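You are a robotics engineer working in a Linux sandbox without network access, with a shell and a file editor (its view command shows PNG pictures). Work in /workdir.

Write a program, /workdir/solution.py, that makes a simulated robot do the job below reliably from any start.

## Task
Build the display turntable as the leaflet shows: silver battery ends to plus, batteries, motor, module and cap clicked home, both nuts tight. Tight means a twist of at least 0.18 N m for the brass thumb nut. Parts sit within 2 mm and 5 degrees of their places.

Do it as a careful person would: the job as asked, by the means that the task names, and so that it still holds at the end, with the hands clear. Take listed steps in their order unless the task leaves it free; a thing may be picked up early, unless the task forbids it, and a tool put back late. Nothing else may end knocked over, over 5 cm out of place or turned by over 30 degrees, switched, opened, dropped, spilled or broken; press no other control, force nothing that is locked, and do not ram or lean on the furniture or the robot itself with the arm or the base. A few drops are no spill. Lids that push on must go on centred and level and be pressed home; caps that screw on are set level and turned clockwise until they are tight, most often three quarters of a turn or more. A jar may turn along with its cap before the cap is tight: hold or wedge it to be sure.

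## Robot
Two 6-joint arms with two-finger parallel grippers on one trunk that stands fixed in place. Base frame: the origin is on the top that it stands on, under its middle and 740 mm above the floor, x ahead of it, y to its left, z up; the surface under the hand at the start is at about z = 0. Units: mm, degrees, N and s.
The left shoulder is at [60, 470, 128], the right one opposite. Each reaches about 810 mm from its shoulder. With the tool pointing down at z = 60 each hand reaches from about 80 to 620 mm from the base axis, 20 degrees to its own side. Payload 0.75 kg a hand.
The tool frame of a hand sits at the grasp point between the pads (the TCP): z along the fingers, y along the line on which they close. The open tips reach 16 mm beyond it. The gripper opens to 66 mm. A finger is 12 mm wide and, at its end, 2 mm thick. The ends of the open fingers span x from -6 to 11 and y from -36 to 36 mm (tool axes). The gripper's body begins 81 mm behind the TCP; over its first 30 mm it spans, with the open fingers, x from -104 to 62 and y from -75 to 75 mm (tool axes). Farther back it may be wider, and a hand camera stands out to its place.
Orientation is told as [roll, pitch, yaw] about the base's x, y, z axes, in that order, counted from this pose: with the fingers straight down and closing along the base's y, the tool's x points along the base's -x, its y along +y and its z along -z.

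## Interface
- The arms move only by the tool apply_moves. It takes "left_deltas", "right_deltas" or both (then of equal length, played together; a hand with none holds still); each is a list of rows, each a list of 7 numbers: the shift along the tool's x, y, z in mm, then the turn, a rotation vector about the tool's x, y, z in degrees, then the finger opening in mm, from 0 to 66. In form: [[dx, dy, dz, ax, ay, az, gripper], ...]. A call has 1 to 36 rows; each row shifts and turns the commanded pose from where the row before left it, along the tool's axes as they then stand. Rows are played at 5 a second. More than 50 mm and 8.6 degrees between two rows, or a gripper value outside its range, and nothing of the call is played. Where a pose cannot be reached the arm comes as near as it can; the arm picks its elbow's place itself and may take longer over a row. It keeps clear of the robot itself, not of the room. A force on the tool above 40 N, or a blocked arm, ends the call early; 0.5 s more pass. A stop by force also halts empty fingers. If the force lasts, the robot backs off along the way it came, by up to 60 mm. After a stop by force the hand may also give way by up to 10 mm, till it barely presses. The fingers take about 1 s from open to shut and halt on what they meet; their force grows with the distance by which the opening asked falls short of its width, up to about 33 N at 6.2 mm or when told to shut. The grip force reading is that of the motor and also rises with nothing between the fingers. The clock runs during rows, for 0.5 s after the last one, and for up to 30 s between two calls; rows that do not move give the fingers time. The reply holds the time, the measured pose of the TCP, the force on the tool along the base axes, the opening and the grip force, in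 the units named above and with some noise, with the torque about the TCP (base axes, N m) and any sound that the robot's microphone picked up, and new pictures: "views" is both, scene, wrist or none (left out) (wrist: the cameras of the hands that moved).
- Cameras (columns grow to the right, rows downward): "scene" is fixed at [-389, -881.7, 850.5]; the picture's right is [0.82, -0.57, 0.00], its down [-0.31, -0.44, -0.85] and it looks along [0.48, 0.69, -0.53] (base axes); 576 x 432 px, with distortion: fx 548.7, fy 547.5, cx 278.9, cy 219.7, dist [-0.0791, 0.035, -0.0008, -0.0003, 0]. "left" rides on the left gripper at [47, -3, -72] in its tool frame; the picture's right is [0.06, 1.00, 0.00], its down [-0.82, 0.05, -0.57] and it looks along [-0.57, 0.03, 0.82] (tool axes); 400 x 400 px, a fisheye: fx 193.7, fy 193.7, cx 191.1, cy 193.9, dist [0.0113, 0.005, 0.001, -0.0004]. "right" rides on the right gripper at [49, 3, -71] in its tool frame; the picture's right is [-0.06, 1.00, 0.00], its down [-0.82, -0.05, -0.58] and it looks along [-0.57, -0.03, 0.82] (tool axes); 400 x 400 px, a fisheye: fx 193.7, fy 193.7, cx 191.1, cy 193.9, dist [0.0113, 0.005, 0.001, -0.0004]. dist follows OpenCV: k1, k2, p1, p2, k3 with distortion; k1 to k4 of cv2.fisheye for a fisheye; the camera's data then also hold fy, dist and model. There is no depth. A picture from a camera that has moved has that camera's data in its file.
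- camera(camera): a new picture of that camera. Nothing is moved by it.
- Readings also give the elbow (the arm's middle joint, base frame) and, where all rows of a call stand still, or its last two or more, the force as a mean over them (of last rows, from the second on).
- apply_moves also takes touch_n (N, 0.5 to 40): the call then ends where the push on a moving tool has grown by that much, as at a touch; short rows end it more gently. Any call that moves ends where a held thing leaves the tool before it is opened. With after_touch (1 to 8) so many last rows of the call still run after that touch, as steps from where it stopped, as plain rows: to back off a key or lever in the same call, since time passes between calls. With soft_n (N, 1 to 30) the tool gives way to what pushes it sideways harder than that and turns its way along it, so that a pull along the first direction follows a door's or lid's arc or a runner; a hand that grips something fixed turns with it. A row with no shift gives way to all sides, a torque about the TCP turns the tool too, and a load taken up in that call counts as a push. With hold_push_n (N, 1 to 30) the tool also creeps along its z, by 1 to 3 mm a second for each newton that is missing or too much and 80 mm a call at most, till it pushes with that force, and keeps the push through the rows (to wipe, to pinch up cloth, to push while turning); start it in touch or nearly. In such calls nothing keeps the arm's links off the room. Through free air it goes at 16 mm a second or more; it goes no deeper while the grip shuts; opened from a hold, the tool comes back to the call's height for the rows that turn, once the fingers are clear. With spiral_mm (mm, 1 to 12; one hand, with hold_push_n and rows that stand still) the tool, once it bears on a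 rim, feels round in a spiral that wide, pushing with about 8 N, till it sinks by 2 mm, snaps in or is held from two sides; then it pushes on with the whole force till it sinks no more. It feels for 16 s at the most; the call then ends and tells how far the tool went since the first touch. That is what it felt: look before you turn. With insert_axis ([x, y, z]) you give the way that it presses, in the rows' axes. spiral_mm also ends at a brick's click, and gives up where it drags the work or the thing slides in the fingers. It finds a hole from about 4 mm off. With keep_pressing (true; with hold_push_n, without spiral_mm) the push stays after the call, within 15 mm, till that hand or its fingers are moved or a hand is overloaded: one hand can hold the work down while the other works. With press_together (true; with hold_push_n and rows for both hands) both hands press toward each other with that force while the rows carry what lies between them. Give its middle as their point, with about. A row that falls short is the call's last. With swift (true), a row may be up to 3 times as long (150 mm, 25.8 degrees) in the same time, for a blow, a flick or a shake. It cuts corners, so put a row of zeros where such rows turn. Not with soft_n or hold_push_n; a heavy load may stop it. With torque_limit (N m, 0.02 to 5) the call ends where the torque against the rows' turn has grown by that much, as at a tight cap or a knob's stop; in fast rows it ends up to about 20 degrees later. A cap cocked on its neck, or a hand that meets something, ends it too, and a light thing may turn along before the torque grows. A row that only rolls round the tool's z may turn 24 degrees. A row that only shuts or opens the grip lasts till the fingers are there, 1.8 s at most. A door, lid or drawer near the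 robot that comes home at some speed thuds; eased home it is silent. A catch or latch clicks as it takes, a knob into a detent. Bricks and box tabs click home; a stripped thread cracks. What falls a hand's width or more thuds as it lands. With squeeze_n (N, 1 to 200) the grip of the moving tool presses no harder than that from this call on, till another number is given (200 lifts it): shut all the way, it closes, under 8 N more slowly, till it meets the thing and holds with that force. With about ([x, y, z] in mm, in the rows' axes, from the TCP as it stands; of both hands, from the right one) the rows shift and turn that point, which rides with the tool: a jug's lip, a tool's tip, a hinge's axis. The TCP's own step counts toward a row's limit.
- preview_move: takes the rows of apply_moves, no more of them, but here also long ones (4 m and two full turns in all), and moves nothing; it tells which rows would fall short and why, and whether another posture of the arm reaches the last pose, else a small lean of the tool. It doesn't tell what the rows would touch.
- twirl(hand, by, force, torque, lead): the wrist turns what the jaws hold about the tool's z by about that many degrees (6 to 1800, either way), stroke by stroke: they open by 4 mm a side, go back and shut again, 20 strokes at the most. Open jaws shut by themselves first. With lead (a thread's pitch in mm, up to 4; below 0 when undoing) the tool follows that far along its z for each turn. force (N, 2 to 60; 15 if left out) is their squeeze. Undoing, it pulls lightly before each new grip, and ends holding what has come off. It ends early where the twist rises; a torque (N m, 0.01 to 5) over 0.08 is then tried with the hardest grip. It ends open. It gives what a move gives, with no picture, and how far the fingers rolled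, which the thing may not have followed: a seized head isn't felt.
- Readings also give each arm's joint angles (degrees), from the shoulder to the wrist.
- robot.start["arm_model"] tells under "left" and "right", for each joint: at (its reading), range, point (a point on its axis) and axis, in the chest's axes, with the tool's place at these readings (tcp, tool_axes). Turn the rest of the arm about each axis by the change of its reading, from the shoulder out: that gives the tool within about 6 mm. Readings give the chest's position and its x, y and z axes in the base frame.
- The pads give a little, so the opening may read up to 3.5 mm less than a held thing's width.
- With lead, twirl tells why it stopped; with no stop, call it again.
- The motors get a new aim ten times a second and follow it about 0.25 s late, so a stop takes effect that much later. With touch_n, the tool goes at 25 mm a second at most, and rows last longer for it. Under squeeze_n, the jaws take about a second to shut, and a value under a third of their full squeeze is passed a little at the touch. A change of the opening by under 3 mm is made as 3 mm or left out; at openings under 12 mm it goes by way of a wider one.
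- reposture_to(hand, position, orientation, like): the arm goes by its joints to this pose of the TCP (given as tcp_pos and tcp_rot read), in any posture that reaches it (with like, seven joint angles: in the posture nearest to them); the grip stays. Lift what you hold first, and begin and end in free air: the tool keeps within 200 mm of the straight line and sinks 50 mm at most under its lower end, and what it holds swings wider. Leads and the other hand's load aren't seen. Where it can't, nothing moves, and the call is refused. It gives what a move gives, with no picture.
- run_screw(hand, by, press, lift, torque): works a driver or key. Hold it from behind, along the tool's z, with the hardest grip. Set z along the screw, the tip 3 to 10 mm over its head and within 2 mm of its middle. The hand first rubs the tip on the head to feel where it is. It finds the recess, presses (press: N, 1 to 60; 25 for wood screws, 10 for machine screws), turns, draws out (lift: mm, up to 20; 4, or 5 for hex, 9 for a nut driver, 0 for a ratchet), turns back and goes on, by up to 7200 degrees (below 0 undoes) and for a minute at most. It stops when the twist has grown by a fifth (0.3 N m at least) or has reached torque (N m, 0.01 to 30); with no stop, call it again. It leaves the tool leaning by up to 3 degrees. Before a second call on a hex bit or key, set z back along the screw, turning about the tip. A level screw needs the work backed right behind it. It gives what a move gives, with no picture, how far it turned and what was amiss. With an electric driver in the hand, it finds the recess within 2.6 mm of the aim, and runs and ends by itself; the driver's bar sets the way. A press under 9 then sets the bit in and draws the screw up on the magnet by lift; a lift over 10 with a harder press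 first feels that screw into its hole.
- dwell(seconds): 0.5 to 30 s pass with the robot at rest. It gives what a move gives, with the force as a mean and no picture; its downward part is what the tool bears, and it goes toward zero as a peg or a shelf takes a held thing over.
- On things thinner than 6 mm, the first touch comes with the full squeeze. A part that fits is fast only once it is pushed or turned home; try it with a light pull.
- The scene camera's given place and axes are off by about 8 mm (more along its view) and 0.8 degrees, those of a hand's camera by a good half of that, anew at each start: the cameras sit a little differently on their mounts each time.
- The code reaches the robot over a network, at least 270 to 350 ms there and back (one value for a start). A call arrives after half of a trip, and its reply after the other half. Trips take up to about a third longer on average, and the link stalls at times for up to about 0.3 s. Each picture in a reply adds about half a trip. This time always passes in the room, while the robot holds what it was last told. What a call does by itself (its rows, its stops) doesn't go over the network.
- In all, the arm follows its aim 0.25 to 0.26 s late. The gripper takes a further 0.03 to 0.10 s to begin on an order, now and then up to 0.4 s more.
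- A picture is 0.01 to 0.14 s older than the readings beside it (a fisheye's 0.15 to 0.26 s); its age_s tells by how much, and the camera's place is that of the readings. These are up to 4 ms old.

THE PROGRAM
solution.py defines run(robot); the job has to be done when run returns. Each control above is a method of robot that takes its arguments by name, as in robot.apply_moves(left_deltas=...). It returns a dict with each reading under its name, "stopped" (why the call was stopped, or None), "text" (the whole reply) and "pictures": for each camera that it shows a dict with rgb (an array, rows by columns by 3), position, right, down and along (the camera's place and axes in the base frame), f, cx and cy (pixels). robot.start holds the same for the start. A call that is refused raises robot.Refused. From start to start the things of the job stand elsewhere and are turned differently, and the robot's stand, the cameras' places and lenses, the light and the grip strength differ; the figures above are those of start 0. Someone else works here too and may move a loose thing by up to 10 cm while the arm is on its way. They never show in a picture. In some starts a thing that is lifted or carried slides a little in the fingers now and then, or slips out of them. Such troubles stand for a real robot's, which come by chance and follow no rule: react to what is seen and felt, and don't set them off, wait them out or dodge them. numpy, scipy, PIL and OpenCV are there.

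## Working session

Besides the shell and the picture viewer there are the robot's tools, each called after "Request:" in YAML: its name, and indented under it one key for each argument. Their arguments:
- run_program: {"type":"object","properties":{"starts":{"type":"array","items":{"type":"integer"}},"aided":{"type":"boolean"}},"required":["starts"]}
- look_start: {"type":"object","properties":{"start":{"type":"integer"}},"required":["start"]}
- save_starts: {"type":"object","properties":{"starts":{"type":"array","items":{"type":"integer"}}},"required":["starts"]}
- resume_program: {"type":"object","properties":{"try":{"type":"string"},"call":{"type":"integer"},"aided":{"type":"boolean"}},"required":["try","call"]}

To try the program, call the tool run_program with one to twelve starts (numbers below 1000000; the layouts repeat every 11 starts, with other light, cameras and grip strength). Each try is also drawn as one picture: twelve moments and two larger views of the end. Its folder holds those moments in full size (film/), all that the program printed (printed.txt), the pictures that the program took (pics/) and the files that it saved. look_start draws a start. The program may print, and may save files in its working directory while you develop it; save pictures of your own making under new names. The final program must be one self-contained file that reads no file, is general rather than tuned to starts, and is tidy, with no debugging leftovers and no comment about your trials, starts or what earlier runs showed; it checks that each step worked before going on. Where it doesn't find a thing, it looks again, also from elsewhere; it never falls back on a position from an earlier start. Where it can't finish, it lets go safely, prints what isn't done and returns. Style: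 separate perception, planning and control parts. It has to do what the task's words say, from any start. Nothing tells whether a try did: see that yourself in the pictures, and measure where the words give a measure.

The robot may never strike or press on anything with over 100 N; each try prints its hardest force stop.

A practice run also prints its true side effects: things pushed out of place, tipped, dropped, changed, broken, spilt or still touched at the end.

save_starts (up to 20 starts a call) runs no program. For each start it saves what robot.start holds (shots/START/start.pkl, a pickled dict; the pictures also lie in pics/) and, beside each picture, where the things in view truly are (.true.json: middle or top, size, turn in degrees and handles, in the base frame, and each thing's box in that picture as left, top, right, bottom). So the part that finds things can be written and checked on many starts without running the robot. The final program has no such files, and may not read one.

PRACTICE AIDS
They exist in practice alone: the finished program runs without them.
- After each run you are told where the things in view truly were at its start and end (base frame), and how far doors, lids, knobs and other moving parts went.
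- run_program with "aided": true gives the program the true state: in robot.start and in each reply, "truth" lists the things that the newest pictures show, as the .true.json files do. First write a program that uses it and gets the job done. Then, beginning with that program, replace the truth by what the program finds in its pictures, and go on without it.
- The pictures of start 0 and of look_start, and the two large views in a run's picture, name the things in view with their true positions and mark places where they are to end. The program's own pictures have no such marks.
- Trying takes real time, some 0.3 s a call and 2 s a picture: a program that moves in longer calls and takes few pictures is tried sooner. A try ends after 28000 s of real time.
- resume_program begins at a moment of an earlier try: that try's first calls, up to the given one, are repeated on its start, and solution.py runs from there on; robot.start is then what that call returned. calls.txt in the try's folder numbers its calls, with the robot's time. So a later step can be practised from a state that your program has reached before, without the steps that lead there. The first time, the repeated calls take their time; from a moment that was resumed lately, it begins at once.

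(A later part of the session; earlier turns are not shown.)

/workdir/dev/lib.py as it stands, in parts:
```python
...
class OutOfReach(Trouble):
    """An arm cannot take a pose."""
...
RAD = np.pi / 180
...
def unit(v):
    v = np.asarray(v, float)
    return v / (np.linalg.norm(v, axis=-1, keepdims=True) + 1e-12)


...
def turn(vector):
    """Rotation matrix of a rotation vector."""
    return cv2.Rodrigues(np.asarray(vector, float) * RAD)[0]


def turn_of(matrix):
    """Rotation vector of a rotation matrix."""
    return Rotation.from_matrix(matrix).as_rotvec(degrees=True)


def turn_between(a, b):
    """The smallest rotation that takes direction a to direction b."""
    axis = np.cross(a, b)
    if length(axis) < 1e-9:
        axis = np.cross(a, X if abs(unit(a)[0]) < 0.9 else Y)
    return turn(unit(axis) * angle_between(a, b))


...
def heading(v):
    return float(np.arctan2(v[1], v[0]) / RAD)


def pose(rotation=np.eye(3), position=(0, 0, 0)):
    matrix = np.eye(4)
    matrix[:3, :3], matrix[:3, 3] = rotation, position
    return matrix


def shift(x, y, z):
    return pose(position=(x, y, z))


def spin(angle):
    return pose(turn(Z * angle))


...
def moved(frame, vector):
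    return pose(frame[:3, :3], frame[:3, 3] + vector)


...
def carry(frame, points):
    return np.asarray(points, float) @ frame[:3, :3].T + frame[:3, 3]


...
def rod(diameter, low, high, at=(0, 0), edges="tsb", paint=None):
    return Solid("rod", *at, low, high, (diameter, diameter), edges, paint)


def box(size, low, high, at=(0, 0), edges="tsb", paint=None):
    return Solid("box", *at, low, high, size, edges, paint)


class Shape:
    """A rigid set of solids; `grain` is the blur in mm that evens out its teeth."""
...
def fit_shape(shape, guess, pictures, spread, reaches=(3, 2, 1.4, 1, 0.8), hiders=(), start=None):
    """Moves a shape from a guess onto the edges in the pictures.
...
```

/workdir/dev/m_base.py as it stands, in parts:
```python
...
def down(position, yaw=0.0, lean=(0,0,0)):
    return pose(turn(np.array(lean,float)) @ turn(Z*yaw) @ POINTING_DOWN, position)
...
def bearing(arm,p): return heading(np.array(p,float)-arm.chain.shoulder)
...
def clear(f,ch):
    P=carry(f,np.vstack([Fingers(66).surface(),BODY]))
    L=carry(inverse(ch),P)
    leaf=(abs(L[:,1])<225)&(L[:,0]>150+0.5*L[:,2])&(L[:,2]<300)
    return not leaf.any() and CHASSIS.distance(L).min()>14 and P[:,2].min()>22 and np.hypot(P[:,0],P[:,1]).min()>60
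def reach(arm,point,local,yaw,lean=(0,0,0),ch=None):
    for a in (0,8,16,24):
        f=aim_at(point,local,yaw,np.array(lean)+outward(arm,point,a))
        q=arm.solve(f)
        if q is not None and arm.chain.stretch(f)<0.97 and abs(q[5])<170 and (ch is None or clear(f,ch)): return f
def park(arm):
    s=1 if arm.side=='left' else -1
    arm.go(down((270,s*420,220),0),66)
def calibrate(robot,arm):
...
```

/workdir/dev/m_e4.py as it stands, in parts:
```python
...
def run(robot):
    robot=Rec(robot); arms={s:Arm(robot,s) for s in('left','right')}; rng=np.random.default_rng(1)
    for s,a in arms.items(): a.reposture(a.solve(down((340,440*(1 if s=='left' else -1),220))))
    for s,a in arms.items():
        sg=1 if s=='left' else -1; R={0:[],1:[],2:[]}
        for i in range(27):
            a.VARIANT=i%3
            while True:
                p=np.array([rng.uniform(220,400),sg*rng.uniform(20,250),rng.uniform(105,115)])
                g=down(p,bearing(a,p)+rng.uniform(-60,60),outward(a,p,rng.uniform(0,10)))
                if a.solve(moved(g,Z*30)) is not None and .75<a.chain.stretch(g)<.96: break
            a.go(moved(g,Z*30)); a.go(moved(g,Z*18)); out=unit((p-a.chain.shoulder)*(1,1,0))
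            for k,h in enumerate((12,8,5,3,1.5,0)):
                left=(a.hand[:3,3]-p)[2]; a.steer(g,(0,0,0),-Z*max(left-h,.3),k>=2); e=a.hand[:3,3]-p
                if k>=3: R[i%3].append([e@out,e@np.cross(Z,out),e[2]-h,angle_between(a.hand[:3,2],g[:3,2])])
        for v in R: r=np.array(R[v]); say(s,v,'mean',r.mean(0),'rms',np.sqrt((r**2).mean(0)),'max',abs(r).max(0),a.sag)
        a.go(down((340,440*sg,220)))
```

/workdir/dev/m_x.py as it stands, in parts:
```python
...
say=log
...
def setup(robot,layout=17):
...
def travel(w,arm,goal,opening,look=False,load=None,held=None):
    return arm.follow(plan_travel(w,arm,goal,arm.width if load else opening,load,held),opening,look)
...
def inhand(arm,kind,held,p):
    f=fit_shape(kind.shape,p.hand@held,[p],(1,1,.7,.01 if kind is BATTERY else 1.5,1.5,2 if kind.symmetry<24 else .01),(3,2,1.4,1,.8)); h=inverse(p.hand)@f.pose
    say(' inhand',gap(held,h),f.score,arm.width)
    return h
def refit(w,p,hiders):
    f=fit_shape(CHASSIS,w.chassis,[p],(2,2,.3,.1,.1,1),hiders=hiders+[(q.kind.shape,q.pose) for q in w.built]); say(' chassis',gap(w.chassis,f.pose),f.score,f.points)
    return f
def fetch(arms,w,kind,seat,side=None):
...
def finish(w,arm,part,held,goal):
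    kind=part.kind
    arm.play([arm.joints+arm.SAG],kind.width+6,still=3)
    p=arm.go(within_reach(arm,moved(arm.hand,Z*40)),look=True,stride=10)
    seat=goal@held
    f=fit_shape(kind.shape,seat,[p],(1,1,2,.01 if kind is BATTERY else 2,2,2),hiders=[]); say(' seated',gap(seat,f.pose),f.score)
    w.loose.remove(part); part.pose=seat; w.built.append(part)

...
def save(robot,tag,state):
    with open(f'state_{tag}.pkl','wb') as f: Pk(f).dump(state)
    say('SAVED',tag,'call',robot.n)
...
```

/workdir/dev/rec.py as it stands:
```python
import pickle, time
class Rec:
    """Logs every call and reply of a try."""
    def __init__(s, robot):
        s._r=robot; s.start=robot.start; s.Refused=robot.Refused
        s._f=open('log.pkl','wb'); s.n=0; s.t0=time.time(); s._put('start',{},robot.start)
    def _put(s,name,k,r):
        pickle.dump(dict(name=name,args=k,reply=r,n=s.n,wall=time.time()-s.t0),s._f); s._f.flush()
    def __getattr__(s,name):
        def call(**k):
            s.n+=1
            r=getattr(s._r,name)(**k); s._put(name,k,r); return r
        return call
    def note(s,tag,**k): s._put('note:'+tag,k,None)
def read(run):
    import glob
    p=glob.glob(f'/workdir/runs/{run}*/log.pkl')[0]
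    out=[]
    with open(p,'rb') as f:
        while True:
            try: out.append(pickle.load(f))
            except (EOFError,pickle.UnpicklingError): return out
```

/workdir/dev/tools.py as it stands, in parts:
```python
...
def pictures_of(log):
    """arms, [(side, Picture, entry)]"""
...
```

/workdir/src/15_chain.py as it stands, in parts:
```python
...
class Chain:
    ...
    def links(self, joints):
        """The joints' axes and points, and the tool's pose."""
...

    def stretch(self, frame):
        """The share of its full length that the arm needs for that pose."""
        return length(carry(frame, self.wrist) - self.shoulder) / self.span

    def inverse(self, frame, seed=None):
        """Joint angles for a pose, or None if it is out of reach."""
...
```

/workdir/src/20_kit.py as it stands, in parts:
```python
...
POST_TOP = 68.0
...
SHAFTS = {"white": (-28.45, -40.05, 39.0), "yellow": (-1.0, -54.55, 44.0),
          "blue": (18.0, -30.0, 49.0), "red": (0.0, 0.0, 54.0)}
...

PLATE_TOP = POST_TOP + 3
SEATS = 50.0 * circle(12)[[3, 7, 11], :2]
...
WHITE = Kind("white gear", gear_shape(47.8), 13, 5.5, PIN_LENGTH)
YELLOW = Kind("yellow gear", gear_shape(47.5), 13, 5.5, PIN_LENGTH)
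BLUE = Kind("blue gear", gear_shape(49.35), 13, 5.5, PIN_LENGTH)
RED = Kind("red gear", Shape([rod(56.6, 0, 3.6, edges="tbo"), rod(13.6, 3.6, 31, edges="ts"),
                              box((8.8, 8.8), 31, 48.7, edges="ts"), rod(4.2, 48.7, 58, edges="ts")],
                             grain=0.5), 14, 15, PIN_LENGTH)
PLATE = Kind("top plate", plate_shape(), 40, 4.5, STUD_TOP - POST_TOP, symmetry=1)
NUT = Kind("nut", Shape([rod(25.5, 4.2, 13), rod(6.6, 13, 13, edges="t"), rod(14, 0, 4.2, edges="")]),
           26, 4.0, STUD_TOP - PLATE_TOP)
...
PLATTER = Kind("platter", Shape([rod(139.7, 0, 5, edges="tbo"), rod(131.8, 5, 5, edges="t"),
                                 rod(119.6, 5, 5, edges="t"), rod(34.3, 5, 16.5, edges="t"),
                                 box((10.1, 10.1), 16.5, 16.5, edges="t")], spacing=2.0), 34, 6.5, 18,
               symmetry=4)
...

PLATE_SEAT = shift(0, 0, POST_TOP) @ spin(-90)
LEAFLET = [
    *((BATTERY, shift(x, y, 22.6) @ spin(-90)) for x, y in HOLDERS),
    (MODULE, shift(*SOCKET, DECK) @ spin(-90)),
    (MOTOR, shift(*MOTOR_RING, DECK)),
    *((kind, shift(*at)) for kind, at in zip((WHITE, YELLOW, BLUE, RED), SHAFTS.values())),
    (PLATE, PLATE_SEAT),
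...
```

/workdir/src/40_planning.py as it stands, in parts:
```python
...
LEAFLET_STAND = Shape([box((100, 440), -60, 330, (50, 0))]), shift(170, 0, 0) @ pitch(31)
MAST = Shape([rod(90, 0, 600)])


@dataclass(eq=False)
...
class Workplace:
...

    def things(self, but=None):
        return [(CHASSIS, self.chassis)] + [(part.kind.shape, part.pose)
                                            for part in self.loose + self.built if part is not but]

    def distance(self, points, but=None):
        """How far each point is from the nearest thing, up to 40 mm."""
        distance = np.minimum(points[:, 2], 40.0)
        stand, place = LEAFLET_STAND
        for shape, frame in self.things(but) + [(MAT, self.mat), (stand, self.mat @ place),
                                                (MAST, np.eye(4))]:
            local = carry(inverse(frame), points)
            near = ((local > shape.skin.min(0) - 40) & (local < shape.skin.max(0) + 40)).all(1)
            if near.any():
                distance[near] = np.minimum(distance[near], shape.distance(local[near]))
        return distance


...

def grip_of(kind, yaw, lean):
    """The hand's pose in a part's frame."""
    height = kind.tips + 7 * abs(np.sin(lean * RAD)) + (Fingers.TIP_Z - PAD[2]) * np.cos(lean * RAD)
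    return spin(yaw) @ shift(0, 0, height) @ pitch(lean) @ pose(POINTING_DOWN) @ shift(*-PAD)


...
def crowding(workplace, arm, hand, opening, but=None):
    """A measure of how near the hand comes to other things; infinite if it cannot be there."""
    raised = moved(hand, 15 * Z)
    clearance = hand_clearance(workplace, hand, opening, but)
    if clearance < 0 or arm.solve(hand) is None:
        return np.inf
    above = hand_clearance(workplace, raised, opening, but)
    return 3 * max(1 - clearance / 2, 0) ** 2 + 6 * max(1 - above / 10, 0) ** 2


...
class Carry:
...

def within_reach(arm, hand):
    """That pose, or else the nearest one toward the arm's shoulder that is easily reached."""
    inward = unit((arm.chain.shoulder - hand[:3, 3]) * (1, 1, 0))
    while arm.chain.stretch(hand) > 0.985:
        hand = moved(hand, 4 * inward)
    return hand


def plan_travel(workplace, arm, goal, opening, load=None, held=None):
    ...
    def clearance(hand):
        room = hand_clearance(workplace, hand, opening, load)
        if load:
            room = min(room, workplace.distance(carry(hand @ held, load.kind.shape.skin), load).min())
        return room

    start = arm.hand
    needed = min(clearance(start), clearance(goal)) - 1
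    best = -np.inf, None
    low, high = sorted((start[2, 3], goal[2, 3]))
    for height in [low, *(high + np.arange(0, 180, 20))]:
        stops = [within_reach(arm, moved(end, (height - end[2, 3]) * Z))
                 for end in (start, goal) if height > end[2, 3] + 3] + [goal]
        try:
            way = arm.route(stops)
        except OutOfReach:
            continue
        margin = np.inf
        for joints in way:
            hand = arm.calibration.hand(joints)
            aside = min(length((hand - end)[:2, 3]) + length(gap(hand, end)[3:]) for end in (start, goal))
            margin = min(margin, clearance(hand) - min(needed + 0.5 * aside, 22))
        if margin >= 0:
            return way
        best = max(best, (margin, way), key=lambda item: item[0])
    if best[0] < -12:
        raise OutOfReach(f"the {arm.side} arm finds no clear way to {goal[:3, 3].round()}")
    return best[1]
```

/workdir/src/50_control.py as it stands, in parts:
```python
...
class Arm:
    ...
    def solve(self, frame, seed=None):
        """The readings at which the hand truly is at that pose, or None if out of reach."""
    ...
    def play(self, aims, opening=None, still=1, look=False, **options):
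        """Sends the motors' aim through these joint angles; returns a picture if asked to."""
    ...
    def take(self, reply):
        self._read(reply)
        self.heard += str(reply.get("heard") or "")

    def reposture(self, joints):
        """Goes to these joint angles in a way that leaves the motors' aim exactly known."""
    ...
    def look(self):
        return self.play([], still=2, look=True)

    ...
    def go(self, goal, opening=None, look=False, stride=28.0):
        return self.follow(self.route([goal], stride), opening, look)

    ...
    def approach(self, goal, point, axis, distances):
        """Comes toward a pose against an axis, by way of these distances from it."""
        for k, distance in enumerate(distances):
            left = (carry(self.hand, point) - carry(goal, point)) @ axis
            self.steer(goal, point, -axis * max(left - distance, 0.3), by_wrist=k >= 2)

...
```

```bash
cd /workdir && cat src/50_control.py dev/m_base.py dev/m_x.py
```

```text
# =====================================================================================
# Control
# =====================================================================================

class Arm:
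    """One arm with its hand. Poses are true ones, as far as the calibration knows them."""

    STIFFNESS = np.array([43.0, 265.0, 227.0, 10.4, 37.0, 10.4]) * RAD  # N m per degree
    SAG = np.array([0.0, -1.1, -0.45, 0.0, 0.0, 0.0])                   # degrees
    FRICTION = np.array([0.27, 0.62, 0.4, 0.0, 0.0, 0.3])               # degrees
    VARIANT = 0

    def __init__(self, robot, side):
        self.robot, self.side = robot, side
        self.chain = Chain(robot.start, side)
        self.joints = np.array(robot.start[side + "_joint angles"], float)[JOINTS]
        self.heard = ""
        self._read(robot.start)
        self.aim = self.joints.copy()
        self.sag = self.SAG.copy()
        self.opening = float(np.clip(self.width, 0, 66))
        mount = inverse(self.chain.forward(self.joints)) @ camera_pose(robot.start["pictures"][side])
        self.calibration = Calibration(self.chain, mount)

    # ---- state

    @property
    def hand(self):
        return self.calibration.hand(self.joints)

    def _read(self, reply):
        side = self.side
        rotation = Rotation.from_euler("xyz", reply[side + "_tcp_rot"], degrees=True).as_matrix()
        coarse = np.array(reply[side + "_joint angles"], float)[JOINTS]
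        tool = self.chain.base @ pose(rotation @ POINTING_DOWN, reply[side + "_tcp_pos"])
        fine = self.chain.inverse(tool, coarse)
        self.joints = coarse if fine is None else fine
        self.width = reply[side + "_gripper_width"]
        self.squeeze = reply[side + "_grasp_force"]
        self.force = np.array(reply.get(side + "_mean force") or reply[side + "_force"], float)
        self.reply = reply

    def solve(self, frame, seed=None):
        """The readings at which the hand truly is at that pose, or None if out of reach."""
        joints = self.chain.inverse(frame, None if seed is None else seed + self.calibration.zeros)
        if joints is None:
            return None
        joints = joints - self.calibration.zeros
        low, high = self.chain.limits.T
        return joints if ((joints > low + 3) & (joints < high - 3)).all() else None

    # ---- calls to the robot

    def play(self, aims, opening=None, still=1, look=False, **options):
        """Sends the motors' aim through these joint angles; returns a picture if asked to."""
        self.opening = self.opening if opening is None else float(np.clip(opening, 0, 66))
        rows, reached = [], []
        here, frame = self.aim, self.chain.forward(self.aim)
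        for aim in aims:
            step = gap(frame, self.chain.forward(aim))
            count = int(max(length(step[:3]) / 44, length(step[3:]) / 7.8, abs(aim - here).max() / 7.8)) + 1
            for joints in np.linspace(here, aim, count + 1)[1:]:
                following = self.chain.forward(joints)
                rows.append([*map(float, gap(frame, following)), self.opening])
                reached.append(joints)
                frame = following
            here = aim
        rows += [[0.0] * 6 + [self.opening]] * still
        reached += [here] * still
        for first in range(0, len(rows), 36):
            views = "wrist" if look and first + 36 >= len(rows) else "none"
            self.take(self.robot.apply_moves(
                **{self.side + "_deltas": rows[first:first + 36]}, views=views, **options))
            self.aim = reached[:first + 36][-1]
            if self.reply["stopped"] or "short" in self.reply["text"]:
                self.forget_aim()
                return self.look() if look else None
        if look:
            shot = self.reply["pictures"][self.side]
            return Picture(shot, self.joints, self.width, self.calibration)
        return None

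    def take(self, reply):
        self._read(reply)
        self.heard += str(reply.get("heard") or "")

    def reposture(self, joints):
        """Goes to these joint angles in a way that leaves the motors' aim exactly known."""
        tool = inverse(self.chain.base) @ self.chain.forward(joints)
        angles = Rotation.from_matrix(tool[:3, :3] @ POINTING_DOWN).as_euler("xyz", degrees=True)
        self.take(self.robot.reposture_to(
            hand=self.side, position=tool[:3, 3].tolist(), orientation=angles.tolist(),
            like=np.insert(joints, 2, 0.0).tolist()))
        self.aim = np.array(joints)

    def forget_aim(self):
        """After a stop, or a move of the robot's own, the aim is where the arm is."""
        self.aim = self.joints.copy()

    def look(self):
        return self.play([], still=2, look=True)

    def _learn_sag(self, motion):
        """A joint that has just moved freely trails its aim by its friction and its sag."""
        for k in (1, 2):
            if abs(motion[k]) > 0.15:
                seen = self.aim[k] - self.joints[k] - np.sign(motion[k]) * self.FRICTION[k]
                self.sag[k] += 0.5 * (seen - self.sag[k])

    # ---- free moves

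    def route(self, stops, stride=28.0):
        """Joint angles along a smooth way round the shoulder, through these poses."""
        way = [self.joints]
        for stop in stops:
            start, end = way[-1], self.solve(stop)
            if end is None:
                raise OutOfReach(f"the {self.side} arm cannot reach {stop[:3, 3].round()}")
            ends = [self.calibration.hand(q)[:3, 3] - self.chain.shoulder for q in (start, end)]
            polar = np.array([(length(v[:2]), heading(v) * RAD, v[2]) for v in ends])
            count = int(max(length(ends[1] - ends[0]) / stride, abs(end - start)[3:].max() / 6.5)) + 1
            for even in np.arange(1, count + 1) / count:
                share = even - 0.6 * np.sin(2 * np.pi * even) / (2 * np.pi) * (count > 3)
                radius, bearing, height = polar[0] + share * (polar[1] - polar[0])
                blend = start + share * (end - start)
                position = self.chain.shoulder + (radius * np.cos(bearing), radius * np.sin(bearing), height)
                joints = self.solve(pose(self.calibration.hand(blend)[:3, :3], position), blend)
                way.append(blend if joints is None else joints)
        return way[1:]

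    def follow(self, way, opening=None, look=False):
        return self.play([joints + self.sag for joints in way], opening, 3 if look else 1, look)

    def go(self, goal, opening=None, look=False, stride=28.0):
        return self.follow(self.route([goal], stride), opening, look)

    # ---- fine moves

    def step(self, motion, look=False):
        """Turns the joints by small angles, against their friction."""
        before = self.joints
        wanted = before + motion + self.sag + np.sign(motion) * self.FRICTION
        aim = np.where((abs(motion) < 0.05) & (self.FRICTION > 0), self.aim, wanted)
        stuck = (self.FRICTION == 0) & (abs(motion) > 0.1) & (abs(motion) < 0.5)
        kick = aim + stuck * (0.6 * np.sign(motion) - motion)
        aims = [aim] if self.VARIANT == 0 else [kick, aim] if self.VARIANT == 1 else [kick, kick, aim, aim]
        picture = self.play(aims, still=2 if look else 1, look=look)
        self._learn_sag(self.joints - before)
        return picture

    def steer(self, goal, point, ahead, by_wrist, look=False):
        """One step toward a pose along its `ahead` vector, bringing a point of the tool into line.

        The wrist's joints move more finely than the arm's, so the last corrections are theirs.
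        """
        jacobian, hand = self.chain.jacobian(self.joints + self.calibration.zeros, point)
        axis = unit(ahead) if length(ahead) > 0 else Z
        aside = carry(goal, point) - carry(hand, point)
        aside -= axis * (aside @ axis)
        twist = turn_of(goal[:3, :3] @ hand[:3, :3].T)
        if not by_wrist:
            return self.step(np.linalg.solve(jacobian, np.r_[ahead + aside, twist]), look)
        motion = np.linalg.solve(jacobian, np.r_[ahead, 0, 0, 0])
        flat = np.eye(3) - np.outer(axis, axis)
        wrist = np.vstack([flat @ jacobian[:3, 3:], axis @ jacobian[3:, 3:]])
        motion[3:] += np.linalg.lstsq(wrist, np.r_[aside, twist @ axis], rcond=None)[0]
        return self.step(motion, look)

    def approach(self, goal, point, axis, distances):
        """Comes toward a pose against an axis, by way of these distances from it."""
        for k, distance in enumerate(distances):
            left = (carry(self.hand, point) - carry(goal, point)) @ axis
            self.steer(goal, point, -axis * max(left - distance, 0.3), by_wrist=k >= 2)

    def lower(self, goal, point, limit, enough=0.0, stride=2.0):
        """Lets a point of the tool sink toward its place, pushing only if something is in the way.

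        The joints are aimed so that the push is straight down and the hand gives way sideways.
        Returns the height that is left.
        """
        slack, push, stalled = self.aim - self.joints, 0.0, 0
        height = (carry(self.hand, point) - carry(goal, point))[2]
        while height > enough and stalled < 2 and "snap" not in self.heard:
            jacobian = self.chain.jacobian(self.joints + self.calibration.zeros, point)[0]
            motion = np.linalg.solve(jacobian, np.r_[-stride * Z, 0, 0, 0])
            strain = jacobian[2] * -push / (1000 * RAD * self.STIFFNESS)
            self.play([self.joints + slack + motion + strain])
            before, height = height, (carry(self.hand, point) - carry(goal, point))[2]
            log('     lower', push, carry(self.hand, point) - carry(goal, point), turn_of(self.hand[:3,:3]@goal[:3,:3].T), self.force, self.heard)
            if before - height > 0.7 * stride:
                push = stalled = 0
            elif before - height < 0.35 * stride:
                stalled += push >= limit
                push = min(push + max(2.5, limit / 5), limit)
        return height
from rec import Rec
import json, glob, time
np.set_printoptions(precision=2,suppress=True,linewidth=200)
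def down(position, yaw=0.0, lean=(0,0,0)):
    return pose(turn(np.array(lean,float)) @ turn(Z*yaw) @ POINTING_DOWN, position)
def aim_at(point, local, yaw, lean=(0,0,0)):
    f=down((0,0,0),yaw,lean); f[:3,3]=np.array(point,float)-f[:3,:3]@np.array(local,float); return f
def bearing(arm,p): return heading(np.array(p,float)-arm.chain.shoulder)
def outward(arm,p,angle):
    d=unit(np.r_[(np.array(p,float)-arm.chain.shoulder)[:2],0]); return np.cross(d,Z)*angle
BODY=np.array([(x,y,z) for x in(-104,-60,-20,20,70) for y in(-75,-35,0,35,75) for z in(-70,-111,-160)],float)
def clear(f,ch):
    P=carry(f,np.vstack([Fingers(66).surface(),BODY]))
    L=carry(inverse(ch),P)
    leaf=(abs(L[:,1])<225)&(L[:,0]>150+0.5*L[:,2])&(L[:,2]<300)
    return not leaf.any() and CHASSIS.distance(L).min()>14 and P[:,2].min()>22 and np.hypot(P[:,0],P[:,1]).min()>60
def reach(arm,point,local,yaw,lean=(0,0,0),ch=None):
    for a in (0,8,16,24):
        f=aim_at(point,local,yaw,np.array(lean)+outward(arm,point,a))
        q=arm.solve(f)
        if q is not None and arm.chain.stretch(f)<0.97 and abs(q[5])<170 and (ch is None or clear(f,ch)): return f
def park(arm):
    s=1 if arm.side=='left' else -1
    arm.go(down((270,s*420,220),0),66)
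def calibrate(robot,arm):
    c=arm.calibration
    p=Picture(robot.start['pictures'][arm.side],arm.joints0,66,c)
    f=find_fingers(p); c.add_fingers(p,f); c.solve()
    s=1 if arm.side=='left' else -1
    for spot in ((340,s*60),(340,s*160),(340,-s*20)):
        p=arm.go(reach(arm,(*spot,10),(35,0,200),bearing(arm,(*spot,0))*0.5),look=True)
        f=search_chassis(p,chassis_guesses(p))
        if f: break
    c.add_chassis(p,f); c.solve()
    for yaw,d,lean in ((0,150,(0,0,0)),(70,140,(0,0,0)),(140,140,(0,0,0)),(-70,140,(0,0,0)),(-140,140,(0,0,0)),(0,130,(20*s,0,0)),(0,130,(-20*s,0,0)),(30,170,(0,14,0)),(-30,120,(0,-24,0))):
        centre=c.chassis[:3,3]+(0,0,16)
        g=reach(arm,centre,(35,0,d),bearing(arm,centre)+yaw,lean,c.chassis)
        if g is None: print('no reach');continue
        p=arm.go(g,look=True); robot.note('calib',side=arm.side)
        f=search_chassis(p,[c.chassis]) or search_chassis(p,chassis_guesses(p))
        if f is None: print('no fit'); continue
        e=gap(c.chassis,f.pose); c.add_chassis(p,f); c.solve()
        pass
    print(c.values)
exec(open('/workdir/dev/m_base.py').read())
say=log
WORDS={'battery':BATTERY,'module':MODULE,'motor':MOTOR,'white':WHITE,'yellow':YELLOW,'blue':BLUE,'red d':RED,'top plate':PLATE,'nut':NUT,'ball':BALL,'platter':PLATTER,'cap':CAP}
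TRUE={0:(313,110),1:(363,110),7:(363,110),8:(363,110),9:(363,110),2:(363,10),5:(363,10),3:(313,-40),6:(313,-40),10:(313,-40),4:(313,60)}
def setup(robot,layout=17):
    arms={s:Arm(robot,s) for s in('left','right')}
    for a in arms.values(): a.joints0=a.joints.copy()
    park(arms['left']); calibrate(robot,arms['right']); park(arms['right']); calibrate(robot,arms['left'])
    L,R=arms['left'],arms['right']
    R.chain.relocate(L.calibration.chassis@inverse(R.calibration.chassis))
    w=Workplace(L.calibration.chassis)
    F=w.chassis@inverse(shift(*TRUE[layout%11],0))
    for t in json.load(open(f'/workdir/shots/{layout}/pics/000_scene.true.json'))['things']:
        for k,v in WORDS.items():
            if k in t['name']: w.loose.append(Part(v,F@shift(t['centre'][0],t['centre'][1],t['foot_top_z'][0])@spin(t['yaw'])))
    w.F=F
    return arms,w
def travel(w,arm,goal,opening,look=False,load=None,held=None):
    return arm.follow(plan_travel(w,arm,goal,arm.width if load else opening,load,held),opening,look)
def pick(w,arm,part,grip):
    kind=part.kind; shape=kind.shape; guess=part.pose
    spread=(4,4,.4,.01 if kind is BATTERY else .3,.3,8 if kind.symmetry<24 else .01)
    p1=travel(w,arm,within_reach(arm,moved(part.pose@grip,Z*45)),min(66,kind.width+30),True)
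    T=[w.F@shift(t['centre'][0],t['centre'][1],t['foot_top_z'][0])@spin(t['yaw']) for t in arm.reply.get('truth',[]) if any(k in t['name'] and v is kind for k,v in WORDS.items())]
    T=sorted((t for t in T if t[2,3]<15),key=lambda t:length(t[:3,3]-guess[:3,3]))
    if T and length(T[0][:3,3]-guess[:3,3])>8: part.pose=T[0]; say('MOVED'); return None
    f=fit_shape(shape,guess,[p1],spread,(4,3,2,1.4,1,.8)); say(kind.name,'fit',f.score,gap(guess,f.pose))
    g=f.pose@grip
    arm.go(moved(g,Z*22),min(66,kind.width+9))
    arm.approach(g,PAD,Z,(15,9,4,0)); say('  at',carry(arm.hand,PAD)-carry(g,PAD))
    p2=arm.look()
    f=fit_shape(shape,f.pose,[p1,p2],spread,(2,1.4,1,.8)); say(' fit2',f.score,gap(guess,f.pose))
    before=inverse(arm.hand)@f.pose
    arm.play([],0,still=2)
    p3=arm.look(); say(' closed',arm.width,arm.squeeze,arm.force)
    f3=fit_shape(shape,f.pose,[p3],(1.5,1.5,.3,spread[3],.5,min(spread[5],2)),(3,2,1.4,1,.8)); held=inverse(arm.hand)@f3.pose
    say(' before',before[:3,3],'held',held[:3,3],gap(inverse(grip),held),f3.score)
    arm.go(moved(arm.hand,Z*35),stride=10)
    return held
def inhand(arm,kind,held,p):
    f=fit_shape(kind.shape,p.hand@held,[p],(1,1,.7,.01 if kind is BATTERY else 1.5,1.5,2 if kind.symmetry<24 else .01),(3,2,1.4,1,.8)); h=inverse(p.hand)@f.pose
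    say(' inhand',gap(held,h),f.score,arm.width)
    return h
def refit(w,p,hiders):
    f=fit_shape(CHASSIS,w.chassis,[p],(2,2,.3,.1,.1,1),hiders=hiders+[(q.kind.shape,q.pose) for q in w.built]); say(' chassis',gap(w.chassis,f.pose),f.score,f.points)
    return f
def fetch(arms,w,kind,seat,side=None):
    target=w.chassis@seat
    plans=[(plan_carry(w,a,p,target,kind.symmetry,LEANS[:9]),p) for p in w.loose if p.kind is kind for s,a in arms.items() if side in(None,s)]
    plan,part=min(plans,key=lambda x:x[0].cost); arm=plan.arm
    say('PLAN',kind.name,plan.cost,arm and arm.side,arm and angle_between(plan.grip[:3,2],-Z))
    if arm is None: return None
    for a in arms.values():
        if a is not arm and abs(a.hand[1,3])<400: a.go(moved(a.hand,Z*0)); travel(w,a,down((270,420*(1 if a.side=='left' else -1),220),0),66)
    held=pick(w,arm,part,plan.grip)
    if held is None: return fetch(arms,w,kind,seat,side)
    w.last=arm
    cost,goal=easiest(w,arm,[target@spin(k*360/kind.symmetry)@inverse(held) for k in range(kind.symmetry)],kind.width+6,part)
    say(' put cost',cost,arm.chain.stretch(goal))
    p=travel(w,arm,within_reach(arm,moved(goal,Z*(kind.guide+(35 if kind in(PLATE,PLATTER) else 25)))),0,True,part,held)
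    inhand(arm,kind,held,p); refit(w,p,[(kind.shape,p.hand@held)])
    return arm,part,held,goal
def finish(w,arm,part,held,goal):
    kind=part.kind
    arm.play([arm.joints+arm.SAG],kind.width+6,still=3)
    p=arm.go(within_reach(arm,moved(arm.hand,Z*40)),look=True,stride=10)
    seat=goal@held
    f=fit_shape(kind.shape,seat,[p],(1,1,2,.01 if kind is BATTERY else 2,2,2),hiders=[]); say(' seated',gap(seat,f.pose),f.score)
    w.loose.remove(part); part.pose=seat; w.built.append(part)

import pickle,io
class Pk(pickle.Pickler):
    def persistent_id(s,o):
        if isinstance(o,Kind): return ('kind',o.name)
        if isinstance(o,Rec): return ('robot',)
        if isinstance(o,type) and o.__name__ in globals() and globals()[o.__name__] is o and o is not Rec and o.__module__==Kind.__module__: return ('class',o.__name__)
    def reducer_override(s,o):
        if type(o).__module__==Kind.__module__ and not isinstance(o,type) and hasattr(o,'__dict__'): return object.__new__,(type(o),),{k:v for k,v in o.__dict__.items() if k not in('_slopes',)}|({'_slopes':{}} if isinstance(o,Picture) else {})
        return NotImplemented
def save(robot,tag,state):
    with open(f'state_{tag}.pkl','wb') as f: Pk(f).dump(state)
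    say('SAVED',tag,'call',robot.n)
def load(robot,run,tag):
    class U(pickle.Unpickler):
        def persistent_load(s,i): return robot if i[0]=='robot' else globals()[i[1]] if i[0]=='class' else [k for k in WORDS.values() if k.name==i[1]][0]
    return U(open(glob.glob(f'/workdir/runs/{run}*/state_{tag}.pkl')[0],'rb')).load()
def other(reply): return [l for l in reply['text'].splitlines() if not l.startswith(('time_s','left_','right_','chest','left joints','right joints','pictures','truth'))]
```

```bash
cd /workdir && cat dev/m_e2.py dev/m_e3.py dev/rec.py dev/tools.py build.py
```

```text
exec(open('/workdir/dev/m_x.py').read())
def step(robot,arms,w,kind,seat):
    if kind is PLATTER:
        red=[p for p in w.built if p.kind is RED][0]; arm=arms['right']; c=w.chassis[:3,3]+Z*102
        for a in arms.values():
            if a is not arm: travel(w,a,down((270,420,220),0),66)
        ps=[travel(w,arm,reach(arm,c,(10,0,45),bearing(arm,c)+y),66,True) for y in(0,60)]
        top=Shape([box((8.8,8.8),31,48.7,edges='ts'),rod(4.2,48.7,58,edges='ts')])
        fs=[fit_shape(top,red.pose@spin(a),ps,(1,1,1,.3,.3,10),(2,1.4,1,.8)) for a in range(0,90,15)]
        say([(round(f.score,2),round(heading(f.pose[:3,0])%90,1)) for f in fs],[t['yaw'] for t in arm.reply['truth'] if 'red d' in t['name']])
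        f=max(fs,key=lambda f:f.score); seat=seat@spin(heading((inverse(w.chassis)@f.pose)[:3,0]))
    r=fetch(arms,w,kind,seat)
    if r is None: return
    arm,part,held,goal=r; point=held[:3,3]; g=kind.guide
    if kind is PLATE: arm.approach(goal,point,Z,(48,45,42,36,30))
    elif kind is PLATTER: arm.approach(goal,point,Z,(42,36))
    else: arm.go(moved(goal,Z*(g+18)))
    arm.approach(goal,point,Z,(g+12,g+8,g+5,g+3,g+1.5)); say('  at',carry(arm.hand,point)-carry(goal,point))
    arm.heard=''
    h=arm.lower(goal,point,28 if kind.clicks else 3,-3 if kind.clicks or kind is NUT else -1)
    inhand(arm,kind,held,arm.look())
    if kind is NUT:
        save(robot,'nut',(arms,w,arm,part,held,goal))
        for i in range(4):
            r=robot.twirl(hand=arm.side,by=720,force=15,torque=0.22,lead=1.0); arm.take(r); arm.forget_aim()
            say(other(r),carry(arm.hand,point)-carry(goal,point),arm.width,r['time_s'])
            if r['stopped']: break
    finish(w,arm,part,held,goal)
    refit(w,arm.look(),[])
def run(robot):
    robot=Rec(robot); arms,w=setup(robot)
    for i,(kind,seat) in enumerate(LEAFLET):
        save(robot,i,(arms,w))
        step(robot,arms,w,kind,seat)
exec(open('/workdir/dev/m_x.py').read())
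def run(robot):
    robot=Rec(robot); arms,w,arm,part,held,goal=load(robot,'019','nut'); point=np.array([0,0,held[2,3]])
    axis=carry(goal,held[:3,3]); E5=np.eye(6)[5]
    def where(): return carry(arm.hand,point)-axis
    def show(t): say(t,'j5',arm.joints[5],where(),'tilt',(arm.hand[:3,2]+Z)[:2]/RAD,'lead',arm.aim-arm.joints,'F',arm.force,'T',arm.reply[arm.side+'_torque'],arm.width,arm.heard,[(t['centre'],t['yaw']) for t in arm.reply.get('truth',[]) if 'nut' in t['name'] and t['centre'][2]>60 or 'chassis' in t['name']])
    show('start'); h=where()[2]
    for stroke in range(5):
        arm.play([arm.joints+arm.SAG],34,still=2); show('open')
        q=arm.joints.copy(); q[5]=140
        arm.play([q+arm.SAG]); show('back')
        g=pose(turn_between(arm.hand[:3,2],-Z)@arm.hand[:3,:3]); g[:3,3]=axis+Z*h-g[:3,:3]@point
        for i in range(3):
            J,_=arm.chain.jacobian(arm.joints+arm.calibration.zeros,point)
            arm.step(np.linalg.solve(J,np.r_[carry(g,point)-carry(arm.hand,point),turn_of(g[:3,:3]@arm.hand[:3,:3].T)]))
        show('centred'); arm.play([],0,still=2); arm.look(); show('shut')
        for k in range(7):
            J,_=arm.chain.jacobian(arm.joints+arm.calibration.zeros,point)
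            strain=J[2]*-7/(1000*RAD*arm.STIFFNESS)
            base=arm.joints+arm.SAG+strain
            arm.play([base,base-40*E5],torque_limit=0.3); show('  turn')
            if arm.reply['stopped']: say(other(arm.reply)); break
        arm.look(); show('end'); h=where()[2]
import pickle, time
class Rec:
    """Logs every call and reply of a try."""
    def __init__(s, robot):
        s._r=robot; s.start=robot.start; s.Refused=robot.Refused
        s._f=open('log.pkl','wb'); s.n=0; s.t0=time.time(); s._put('start',{},robot.start)
    def _put(s,name,k,r):
        pickle.dump(dict(name=name,args=k,reply=r,n=s.n,wall=time.time()-s.t0),s._f); s._f.flush()
    def __getattr__(s,name):
        def call(**k):
            s.n+=1
            r=getattr(s._r,name)(**k); s._put(name,k,r); return r
        return call
    def note(s,tag,**k): s._put('note:'+tag,k,None)
def read(run):
    import glob
    p=glob.glob(f'/workdir/runs/{run}*/log.pkl')[0]
    out=[]
    with open(p,'rb') as f:
        while True:
            try: out.append(pickle.load(f))
            except (EOFError,pickle.UnpicklingError): return out
from lib import *
import lib, rec, pickle, time
np.set_printoptions(precision=2,suppress=True,linewidth=200)
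class Fake:
    def __init__(s,start): s.start=start
def pictures_of(log):
    """arms, [(side, Picture, entry)]"""
    arms={s:Arm(Fake(log[0]['reply']),s) for s in('left','right')};out=[]
    for e in log:
        r=e['reply']
        if not r or 'left_tcp_pos' not in r: continue
        for s,c in r['pictures'].items():
            if s in arms:
                a=arms[s];a._read(r);out.append((s,Picture(c,a.joints,a.width,a.calibration),e))
    return arms,out
def draw(p,items,k=3,crop=True,size=None,pad=25):
    im=cv2.resize(p.rgb,None,fx=k,fy=k,interpolation=cv2.INTER_CUBIC);U=[]
    for it,col in zip(items,[(255,0,255),(0,255,0),(0,255,255),(255,255,0)]*9):
        sh,fr=it[:2];c=visible_contour(sh,fr,p,it[2] if len(it)>2 else ());uv=p.project(carry(fr,c[0]));U.append(uv)
        for a in uv: cv2.circle(im,tuple(((a+.5)*k-.5).round().astype(int)),1 if k>4 else 0,col,-1)
    if crop and len(U[0]):
        m=(U[0].min(0)+U[0].max(0))/2*k;h=int((np.ptp(U[0],axis=0).max()/2+pad)*k)
        im=cv2.getRectSubPix(im,(2*h,2*h),(float(round(m[0]))+.5,float(round(m[1]))+.5))
    return cv2.resize(im,(size,size),interpolation=cv2.INTER_AREA) if size else im
def sheet(ims,cols,path='/workdir/pics/a.png'):
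    ims=list(ims)
    while len(ims)%cols: ims.append(ims[0]*0)
    cv2.imwrite(path,np.vstack([np.hstack(ims[i:i+cols]) for i in range(0,len(ims),cols)])[:,:,::-1])
def label(im,t):
    im=np.ascontiguousarray(im);cv2.putText(im,t,(2,13),0,.45,(0,0,0),3);cv2.putText(im,t,(2,13),0,.45,(255,255,255),1);return im
def calibrated(run):
    """arms, pictures with the note of their call; calibration redone from 'calib' pictures"""
    import os
    log=rec.read(run);arms,P=pictures_of(log)
    notes={e['n']:e for e in log if e['name'].startswith('note')}
    cache=f'/workdir/dev/cal_{run}.pkl'
    if os.path.exists(cache): vals=pickle.load(open(cache,'rb'))
    else:
        vals={}
        for side,a in arms.items():
            c=a.calibration;ps=[(p,e) for s,p,e in P if s==side]
            f=find_fingers(ps[0][0]);c.add_fingers(ps[0][0],f);c.solve()
            for p,e in ps:
                if notes.get(e['n'],{}).get('name')!='note:calib': continue
                p.locate(c)
                f=(c.chassis_views and search_chassis(p,[c.chassis])) or search_chassis(p,chassis_guesses(p))
                if f: c.add_chassis(p,f);c.solve()
            vals[side]=c.values
        pickle.dump(vals,open(cache,'wb'))
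    out=[]
    for s,a in arms.items(): a.calibration.adopt(vals[s])
    for s,p,e in P:
        p.locate(arms[s].calibration);p.side=s;p.n=e['n'];n=notes.get(e['n'],{})
        p.tag=n.get('name','note:')[5:];p.thing=n.get('args',{}).get('thing');p.truth=e['reply'].get('truth');out.append(p)
    return arms,out
def crop(p,point,mm,size):
    uv=p.project(np.array(point,float));h=mm/length(p.eye-point)*p.focal[0]
    k=size/(2*h);M=np.array([[k,0,size/2-k*uv[0]],[0,k,size/2-k*uv[1]]])
    return cv2.warpAffine(p.rgb,M,(size,size),flags=cv2.INTER_CUBIC)
def uncache(ps):
    for p in ps:
        p._slopes={}
        for k in('light','tone','paints'): p.__dict__.pop(k,None)
"""build.py [dev_main.py]: concatenates src/*.py into solution.py (with a dev main appended) and dev/lib.py"""
import glob,sys
text='\n\n'.join(open(f).read() for f in sorted(glob.glob('/workdir/src/*.py')))
open('/workdir/dev/lib.py','w').write(text)
if len(sys.argv)>1: text+='\n\nimport sys; sys.path.insert(0,"/workdir/dev")\n'+open(sys.argv[1]).read()
open('/workdir/solution.py','w').write(text)
```

View /workdir/start0/pics/000_scene.png

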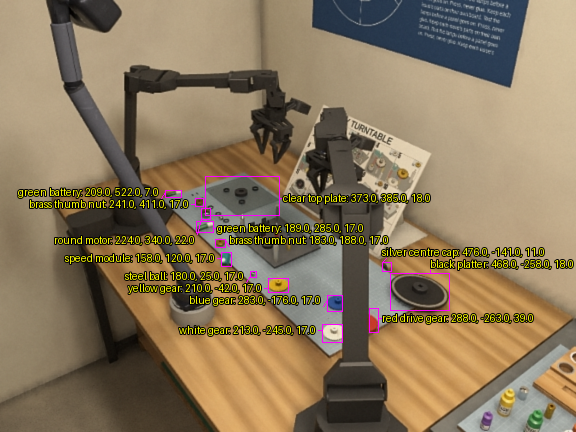

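```bash
cd /workdir && python - <<'EOF'
import re
def sub(path,a,b,n=1):
    s=open(path).read(); assert a in s,(path,a); open(path,'w').write(s.replace(a,b,n))
c='src/50_control.py'
sub(c,"    VARIANT = 0\n","")
sub(c,"""        aims = [aim] if self.VARIANT == 0 else [kick, aim] if self.VARIANT == 1 else [kick, kick, aim, aim]
        picture = self.play(aims, still=2 if look else 1, look=look)""","""        picture = self.play([kick, aim], still=2 if look else 1, look=look)""")
s=open(c).read(); i=s.index("    def lower(")
s=s[:i]+'''    def bearing_down(self, force, point):
        """By how much the aim must lead for a point of the tool to push straight down."""
        jacobian = self.chain.jacobian(self.joints + self.calibration.zeros, point)[0]
        return jacobian[2] * -force / (1000 * RAD * self.STIFFNESS)

    def lower(self, goal, point, limit, enough=0.0, stride=2.0):
        """Lets a point of the tool sink toward its place, pushing only if something is in the way.

        The joints are aimed so that the push is straight down and the hand gives way sideways.
        Returns the height that is left.
        """
        start, joints, slack = self.hand, self.joints, self.aim - self.joints
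        push, stalled = 0.0, 0
        top = height = (carry(start, point) - carry(goal, point))[2]
        while height > enough and stalled < 2 and "snap" not in self.heard:
            joints = self.solve(moved(start, (height - stride - top) * Z), joints)
            if joints is None:
                raise OutOfReach(f"the {self.side} arm cannot lower its hand there")
            self.play([joints + slack + self.bearing_down(push, point)])
            before, height = height, (carry(self.hand, point) - carry(goal, point))[2]
            log('     lower', push, carry(self.hand, point) - carry(goal, point), turn_of(self.hand[:3,:3]@goal[:3,:3].T), self.force, self.heard)
            if before - height > 0.7 * stride:
                push = stalled = 0
            elif before - height < 0.35 * stride:
                stalled += push >= limit
                push = min(push + max(2.5, limit / 5), limit)
        return height
'''
open(c,'w').write(s)
sub('src/15_chain.py',"    def stretch(self","""    def elbow_corners(self, joints):
        \"\"\"The outer corners of the bent upper arm.\"\"\"
        axes, points, _ = self.links(joints)
        upward = turn(axes[1] * -12.2) @ unit(points[2] - points[1])
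        return points[1] + 317 * upward + np.outer((70, -70), axes[1])

    def stretch(self""")
p='src/40_planning.py'
sub(p,"MAST = Shape([rod(90, 0, 600)])\n","MAST = Shape([rod(90, 0, 600)])\nWALL = 640.0  # to the left of the mat's middle\n")
sub(p,"    def things(self","""    def from_wall(self, points):
        return WALL - carry(inverse(self.mat), points)[..., 1]

    def things(self""")
sub(p,"distance = np.minimum(points[:, 2], 40.0)","distance = np.minimum(np.minimum(points[:, 2], self.from_wall(points)), 40.0)")
sub(p,"def grip_of(",'''def posture(workplace, arm, hand):
    """The joint angles for a pose, or None if it is out of reach or the elbow has no room."""
    joints = arm.solve(hand)
    return joints if joints is not None and elbow_room(workplace, arm, joints) > 0 else None


def elbow_room(workplace, arm, joints):
    return workplace.from_wall(arm.chain.elbow_corners(joints)).min() - 14


def grip_of(''')
sub(p,"if clearance < 0 or arm.solve(hand) is None:","if clearance < 0 or posture(workplace, arm, raised) is None or arm.solve(hand) is None:")
sub(p,'''def within_reach(arm, hand):
    """That pose, or else the nearest one toward the arm's shoulder that is easily reached."""
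    inward = unit((arm.chain.shoulder - hand[:3, 3]) * (1, 1, 0))
    while arm.chain.stretch(hand) > 0.985:
        hand = moved(hand, 4 * inward)
    return hand''','''def within_reach(workplace, arm, hand):
    """That pose, or else the nearest one toward or away from the shoulder that the arm can take."""
    inward = unit((arm.chain.shoulder - hand[:3, 3]) * (1, 1, 0))
    for _ in range(60):
        if arm.chain.stretch(hand) > 0.985:
            hand = moved(hand, 4 * inward)
        elif arm.chain.stretch(hand) < 0.75 and posture(workplace, arm, hand) is None:
            hand = moved(hand, -8 * inward)
        else:
            break
    return hand''')
sub(p,"stops = [within_reach(arm, moved(end","stops = [within_reach(workplace, arm, moved(end")
sub(p,"            margin = min(margin, clearance(hand) - min(needed + 0.5 * aside, 22))","            margin = min(margin, clearance(hand) - min(needed + 0.5 * aside, 22),\n                         elbow_room(workplace, arm, joints) + 4)")
k='src/20_kit.py'
sub(k,"PLATE_TOP = POST_TOP + 3","PLATE_TOP = POST_TOP + 4")
sub(k,"PLATE_SEAT = shift(0, 0, POST_TOP) @ spin(-90)","PLATE_SEAT = shift(0, 0, PLATE_TOP - 3) @ spin(-90)")
sub(k,"*((kind, shift(*at)) for kind, at in zip((WHITE, YELLOW, BLUE, RED), SHAFTS.values())),","*((kind, shift(x, y, top + 1))\n      for kind, (x, y, top) in zip((WHITE, YELLOW, BLUE, RED), SHAFTS.values())),")
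x='dev/m_x.py'
s=open(x).read().replace("within_reach(arm,","within_reach(w,arm,")
s=s.replace("    park(arms['left']); calibrate(robot,arms['right'])","    for a in arms.values(): a.reposture(a.solve(down((340,440*(1 if a.side=='left' else -1),220),0)))\n    calibrate(robot,arms['right'])").replace("(270,420*","(340,440*")
open(x,'w').write(s)
b='dev/m_base.py'
s=open(b).read().replace("down((270,s*420,220),0)","down((340,s*440,220),0)")
s=s.replace("and (ch is None or clear(f,ch)): return f","and (ch is None or clear(f,ch)) and arm.chain.elbow_corners(q)[:,1].max()<(585 if ch is None else ch[1,3]+626): return f").replace("for a in (0,8,16,24):","for a in (0,8,-8,16,24):")
open(b,'w').write(s)
EOF
cat > dev/m_e5.py <<'EOF'
exec(open('/workdir/dev/m_x.py').read())
E5=np.eye(6)[5]
def tr(arm,word,z=60): return [(t['centre'],t['yaw']) for t in arm.reply.get('truth',[]) if word in t['name'] and t['centre'][2]>z]
def screw(robot,w,arm,held,goal):
    point=np.array([0,0,held[2,3]]); axis=carry(goal,held[:3,3])
    def where(): return carry(arm.hand,point)-axis
    def show(t): say(t,'j5',arm.joints[5],where(),'tilt',(arm.hand[:3,2]+Z)[:2]/RAD,'lead',arm.aim-arm.joints,'F',arm.force,'T',arm.reply[arm.side+'_torque'],arm.width,arm.heard,tr(arm,'nut'),tr(arm,'chassis',0))
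    show('start'); h=where()[2]
    for stroke in range(12):
        arm.play([arm.joints+arm.sag],34,still=2)
        q=arm.joints.copy(); q[5]=150
        arm.play([q+arm.sag])
        g=pose(turn_between(arm.hand[:3,2],-Z)@arm.hand[:3,:3]); g[:3,3]=axis+Z*h-g[:3,:3]@point
        for i in range(2):
            J,_=arm.chain.jacobian(arm.joints+arm.calibration.zeros,point)
            arm.step(np.linalg.solve(J,np.r_[carry(g,point)-carry(arm.hand,point),turn_of(g[:3,:3]@arm.hand[:3,:3].T)]))
        show('centred'); arm.play([],0,still=2,squeeze_n=8); arm.look(); show('shut')
        base=arm.joints+arm.sag+arm.bearing_down(4,point); tight=False
        for k in range(5):
            arm.play([base-60*k*E5,base-60*(k+1)*E5]); show('  turn')
            if (arm.joints-arm.aim)[5]>0.75: tight=True; break
        arm.look(); show('end'); h=max(where()[2],0) if stroke<1 else h-0.83
        if tight: break
    return show
def step(robot,arms,w,kind,seat):
    if kind is PLATTER:
        red=[p for p in w.built if p.kind is RED][0]; arm=arms['right']; c=w.chassis[:3,3]+Z*102
        for a in arms.values():
            if a is not arm: travel(w,a,down((340,440,220),0),66)
        ps=[travel(w,arm,reach(arm,c,(10,0,45),bearing(arm,c)+y),66,True) for y in(0,60)]
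        top=Shape([box((8.8,8.8),31,48.7,edges='ts'),rod(4.2,48.7,58,edges='ts')])
        fs=[fit_shape(top,red.pose@spin(a),ps,(1,1,1,.3,.3,10),(2,1.4,1,.8)) for a in range(0,90,15)]
        say([(round(f.score,2),round(heading(f.pose[:3,0])%90,1)) for f in fs],[t['yaw'] for t in arm.reply['truth'] if 'red d' in t['name']])
        f=max(fs,key=lambda f:f.score); seat=seat@spin(heading((inverse(w.chassis)@f.pose)[:3,0]))
    r=fetch(arms,w,kind,seat)
    if r is None: return
    arm,part,held,goal=r; point=held[:3,3]; g=kind.guide
    if kind is PLATE: arm.approach(goal,point,Z,(48,45,42,36,30))
    elif kind is PLATTER: arm.approach(goal,point,Z,(42,36))
    else: arm.go(moved(goal,Z*(g+18)))
    arm.approach(goal,point,Z,(g+12,g+8,g+5,g+3,g+1.5)); say('  at',carry(arm.hand,point)-carry(goal,point))
    arm.heard=''
    h=arm.lower(goal,point,28 if kind.clicks else 3,-3 if kind.clicks or kind is NUT else -1)
    inhand(arm,kind,held,arm.look())
    if kind is NUT:
        save(robot,'nut',(arms,w,arm,part,held,goal))
        screw(robot,w,arm,held,goal)
        save(robot,'snug',(arms,w,arm,part,held,goal))
        return True
    finish(w,arm,part,held,goal)
    refit(w,arm.look(),[])
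def run(robot):
    robot=Rec(robot); arms,w=setup(robot)
    for i,(kind,seat) in enumerate(LEAFLET):
        save(robot,i,(arms,w))
        if step(robot,arms,w,kind,seat): break
EOF
python build.py dev/m_e5.py && cd dev && python - <<'EOF'
from tools import *
log=rec.read('018'); arms,P=pictures_of(log); a=arms['left']
for q in ([0,0,90,0,80,0],[50,-20,110,0,80,0],[-50,-20,110,0,80,0]):
    print(q,a.chain.elbow_corners(np.array(q,float)),a.chain.links(np.array(q,float))[1][2])
print(a.chain.limits)
EOF
```

```text
[0, 0, 90, 0, 80, 0] [[ 54.51 539.91 444.85]
 [ 54.51 399.91 444.85]] [119.45 469.91 427.9 ]
[50, -20, 110, 0, 80, 0] [[ 40.6  601.82 423.9 ]
 [-66.65 511.84 423.9 ]] [ 29.92 505.65 430.18]
[-50, -20, 110, 0, 80, 0] [[-66.67 427.98 423.9 ]
 [ 40.58 337.99 423.9 ]] [ 29.9  434.17 430.18]
[[-175.  175.]
 [-104.   70.]
 [   2.  178.]
 [-175.  175.]
 [-105.  126.]
 [-175.  175.]]
```

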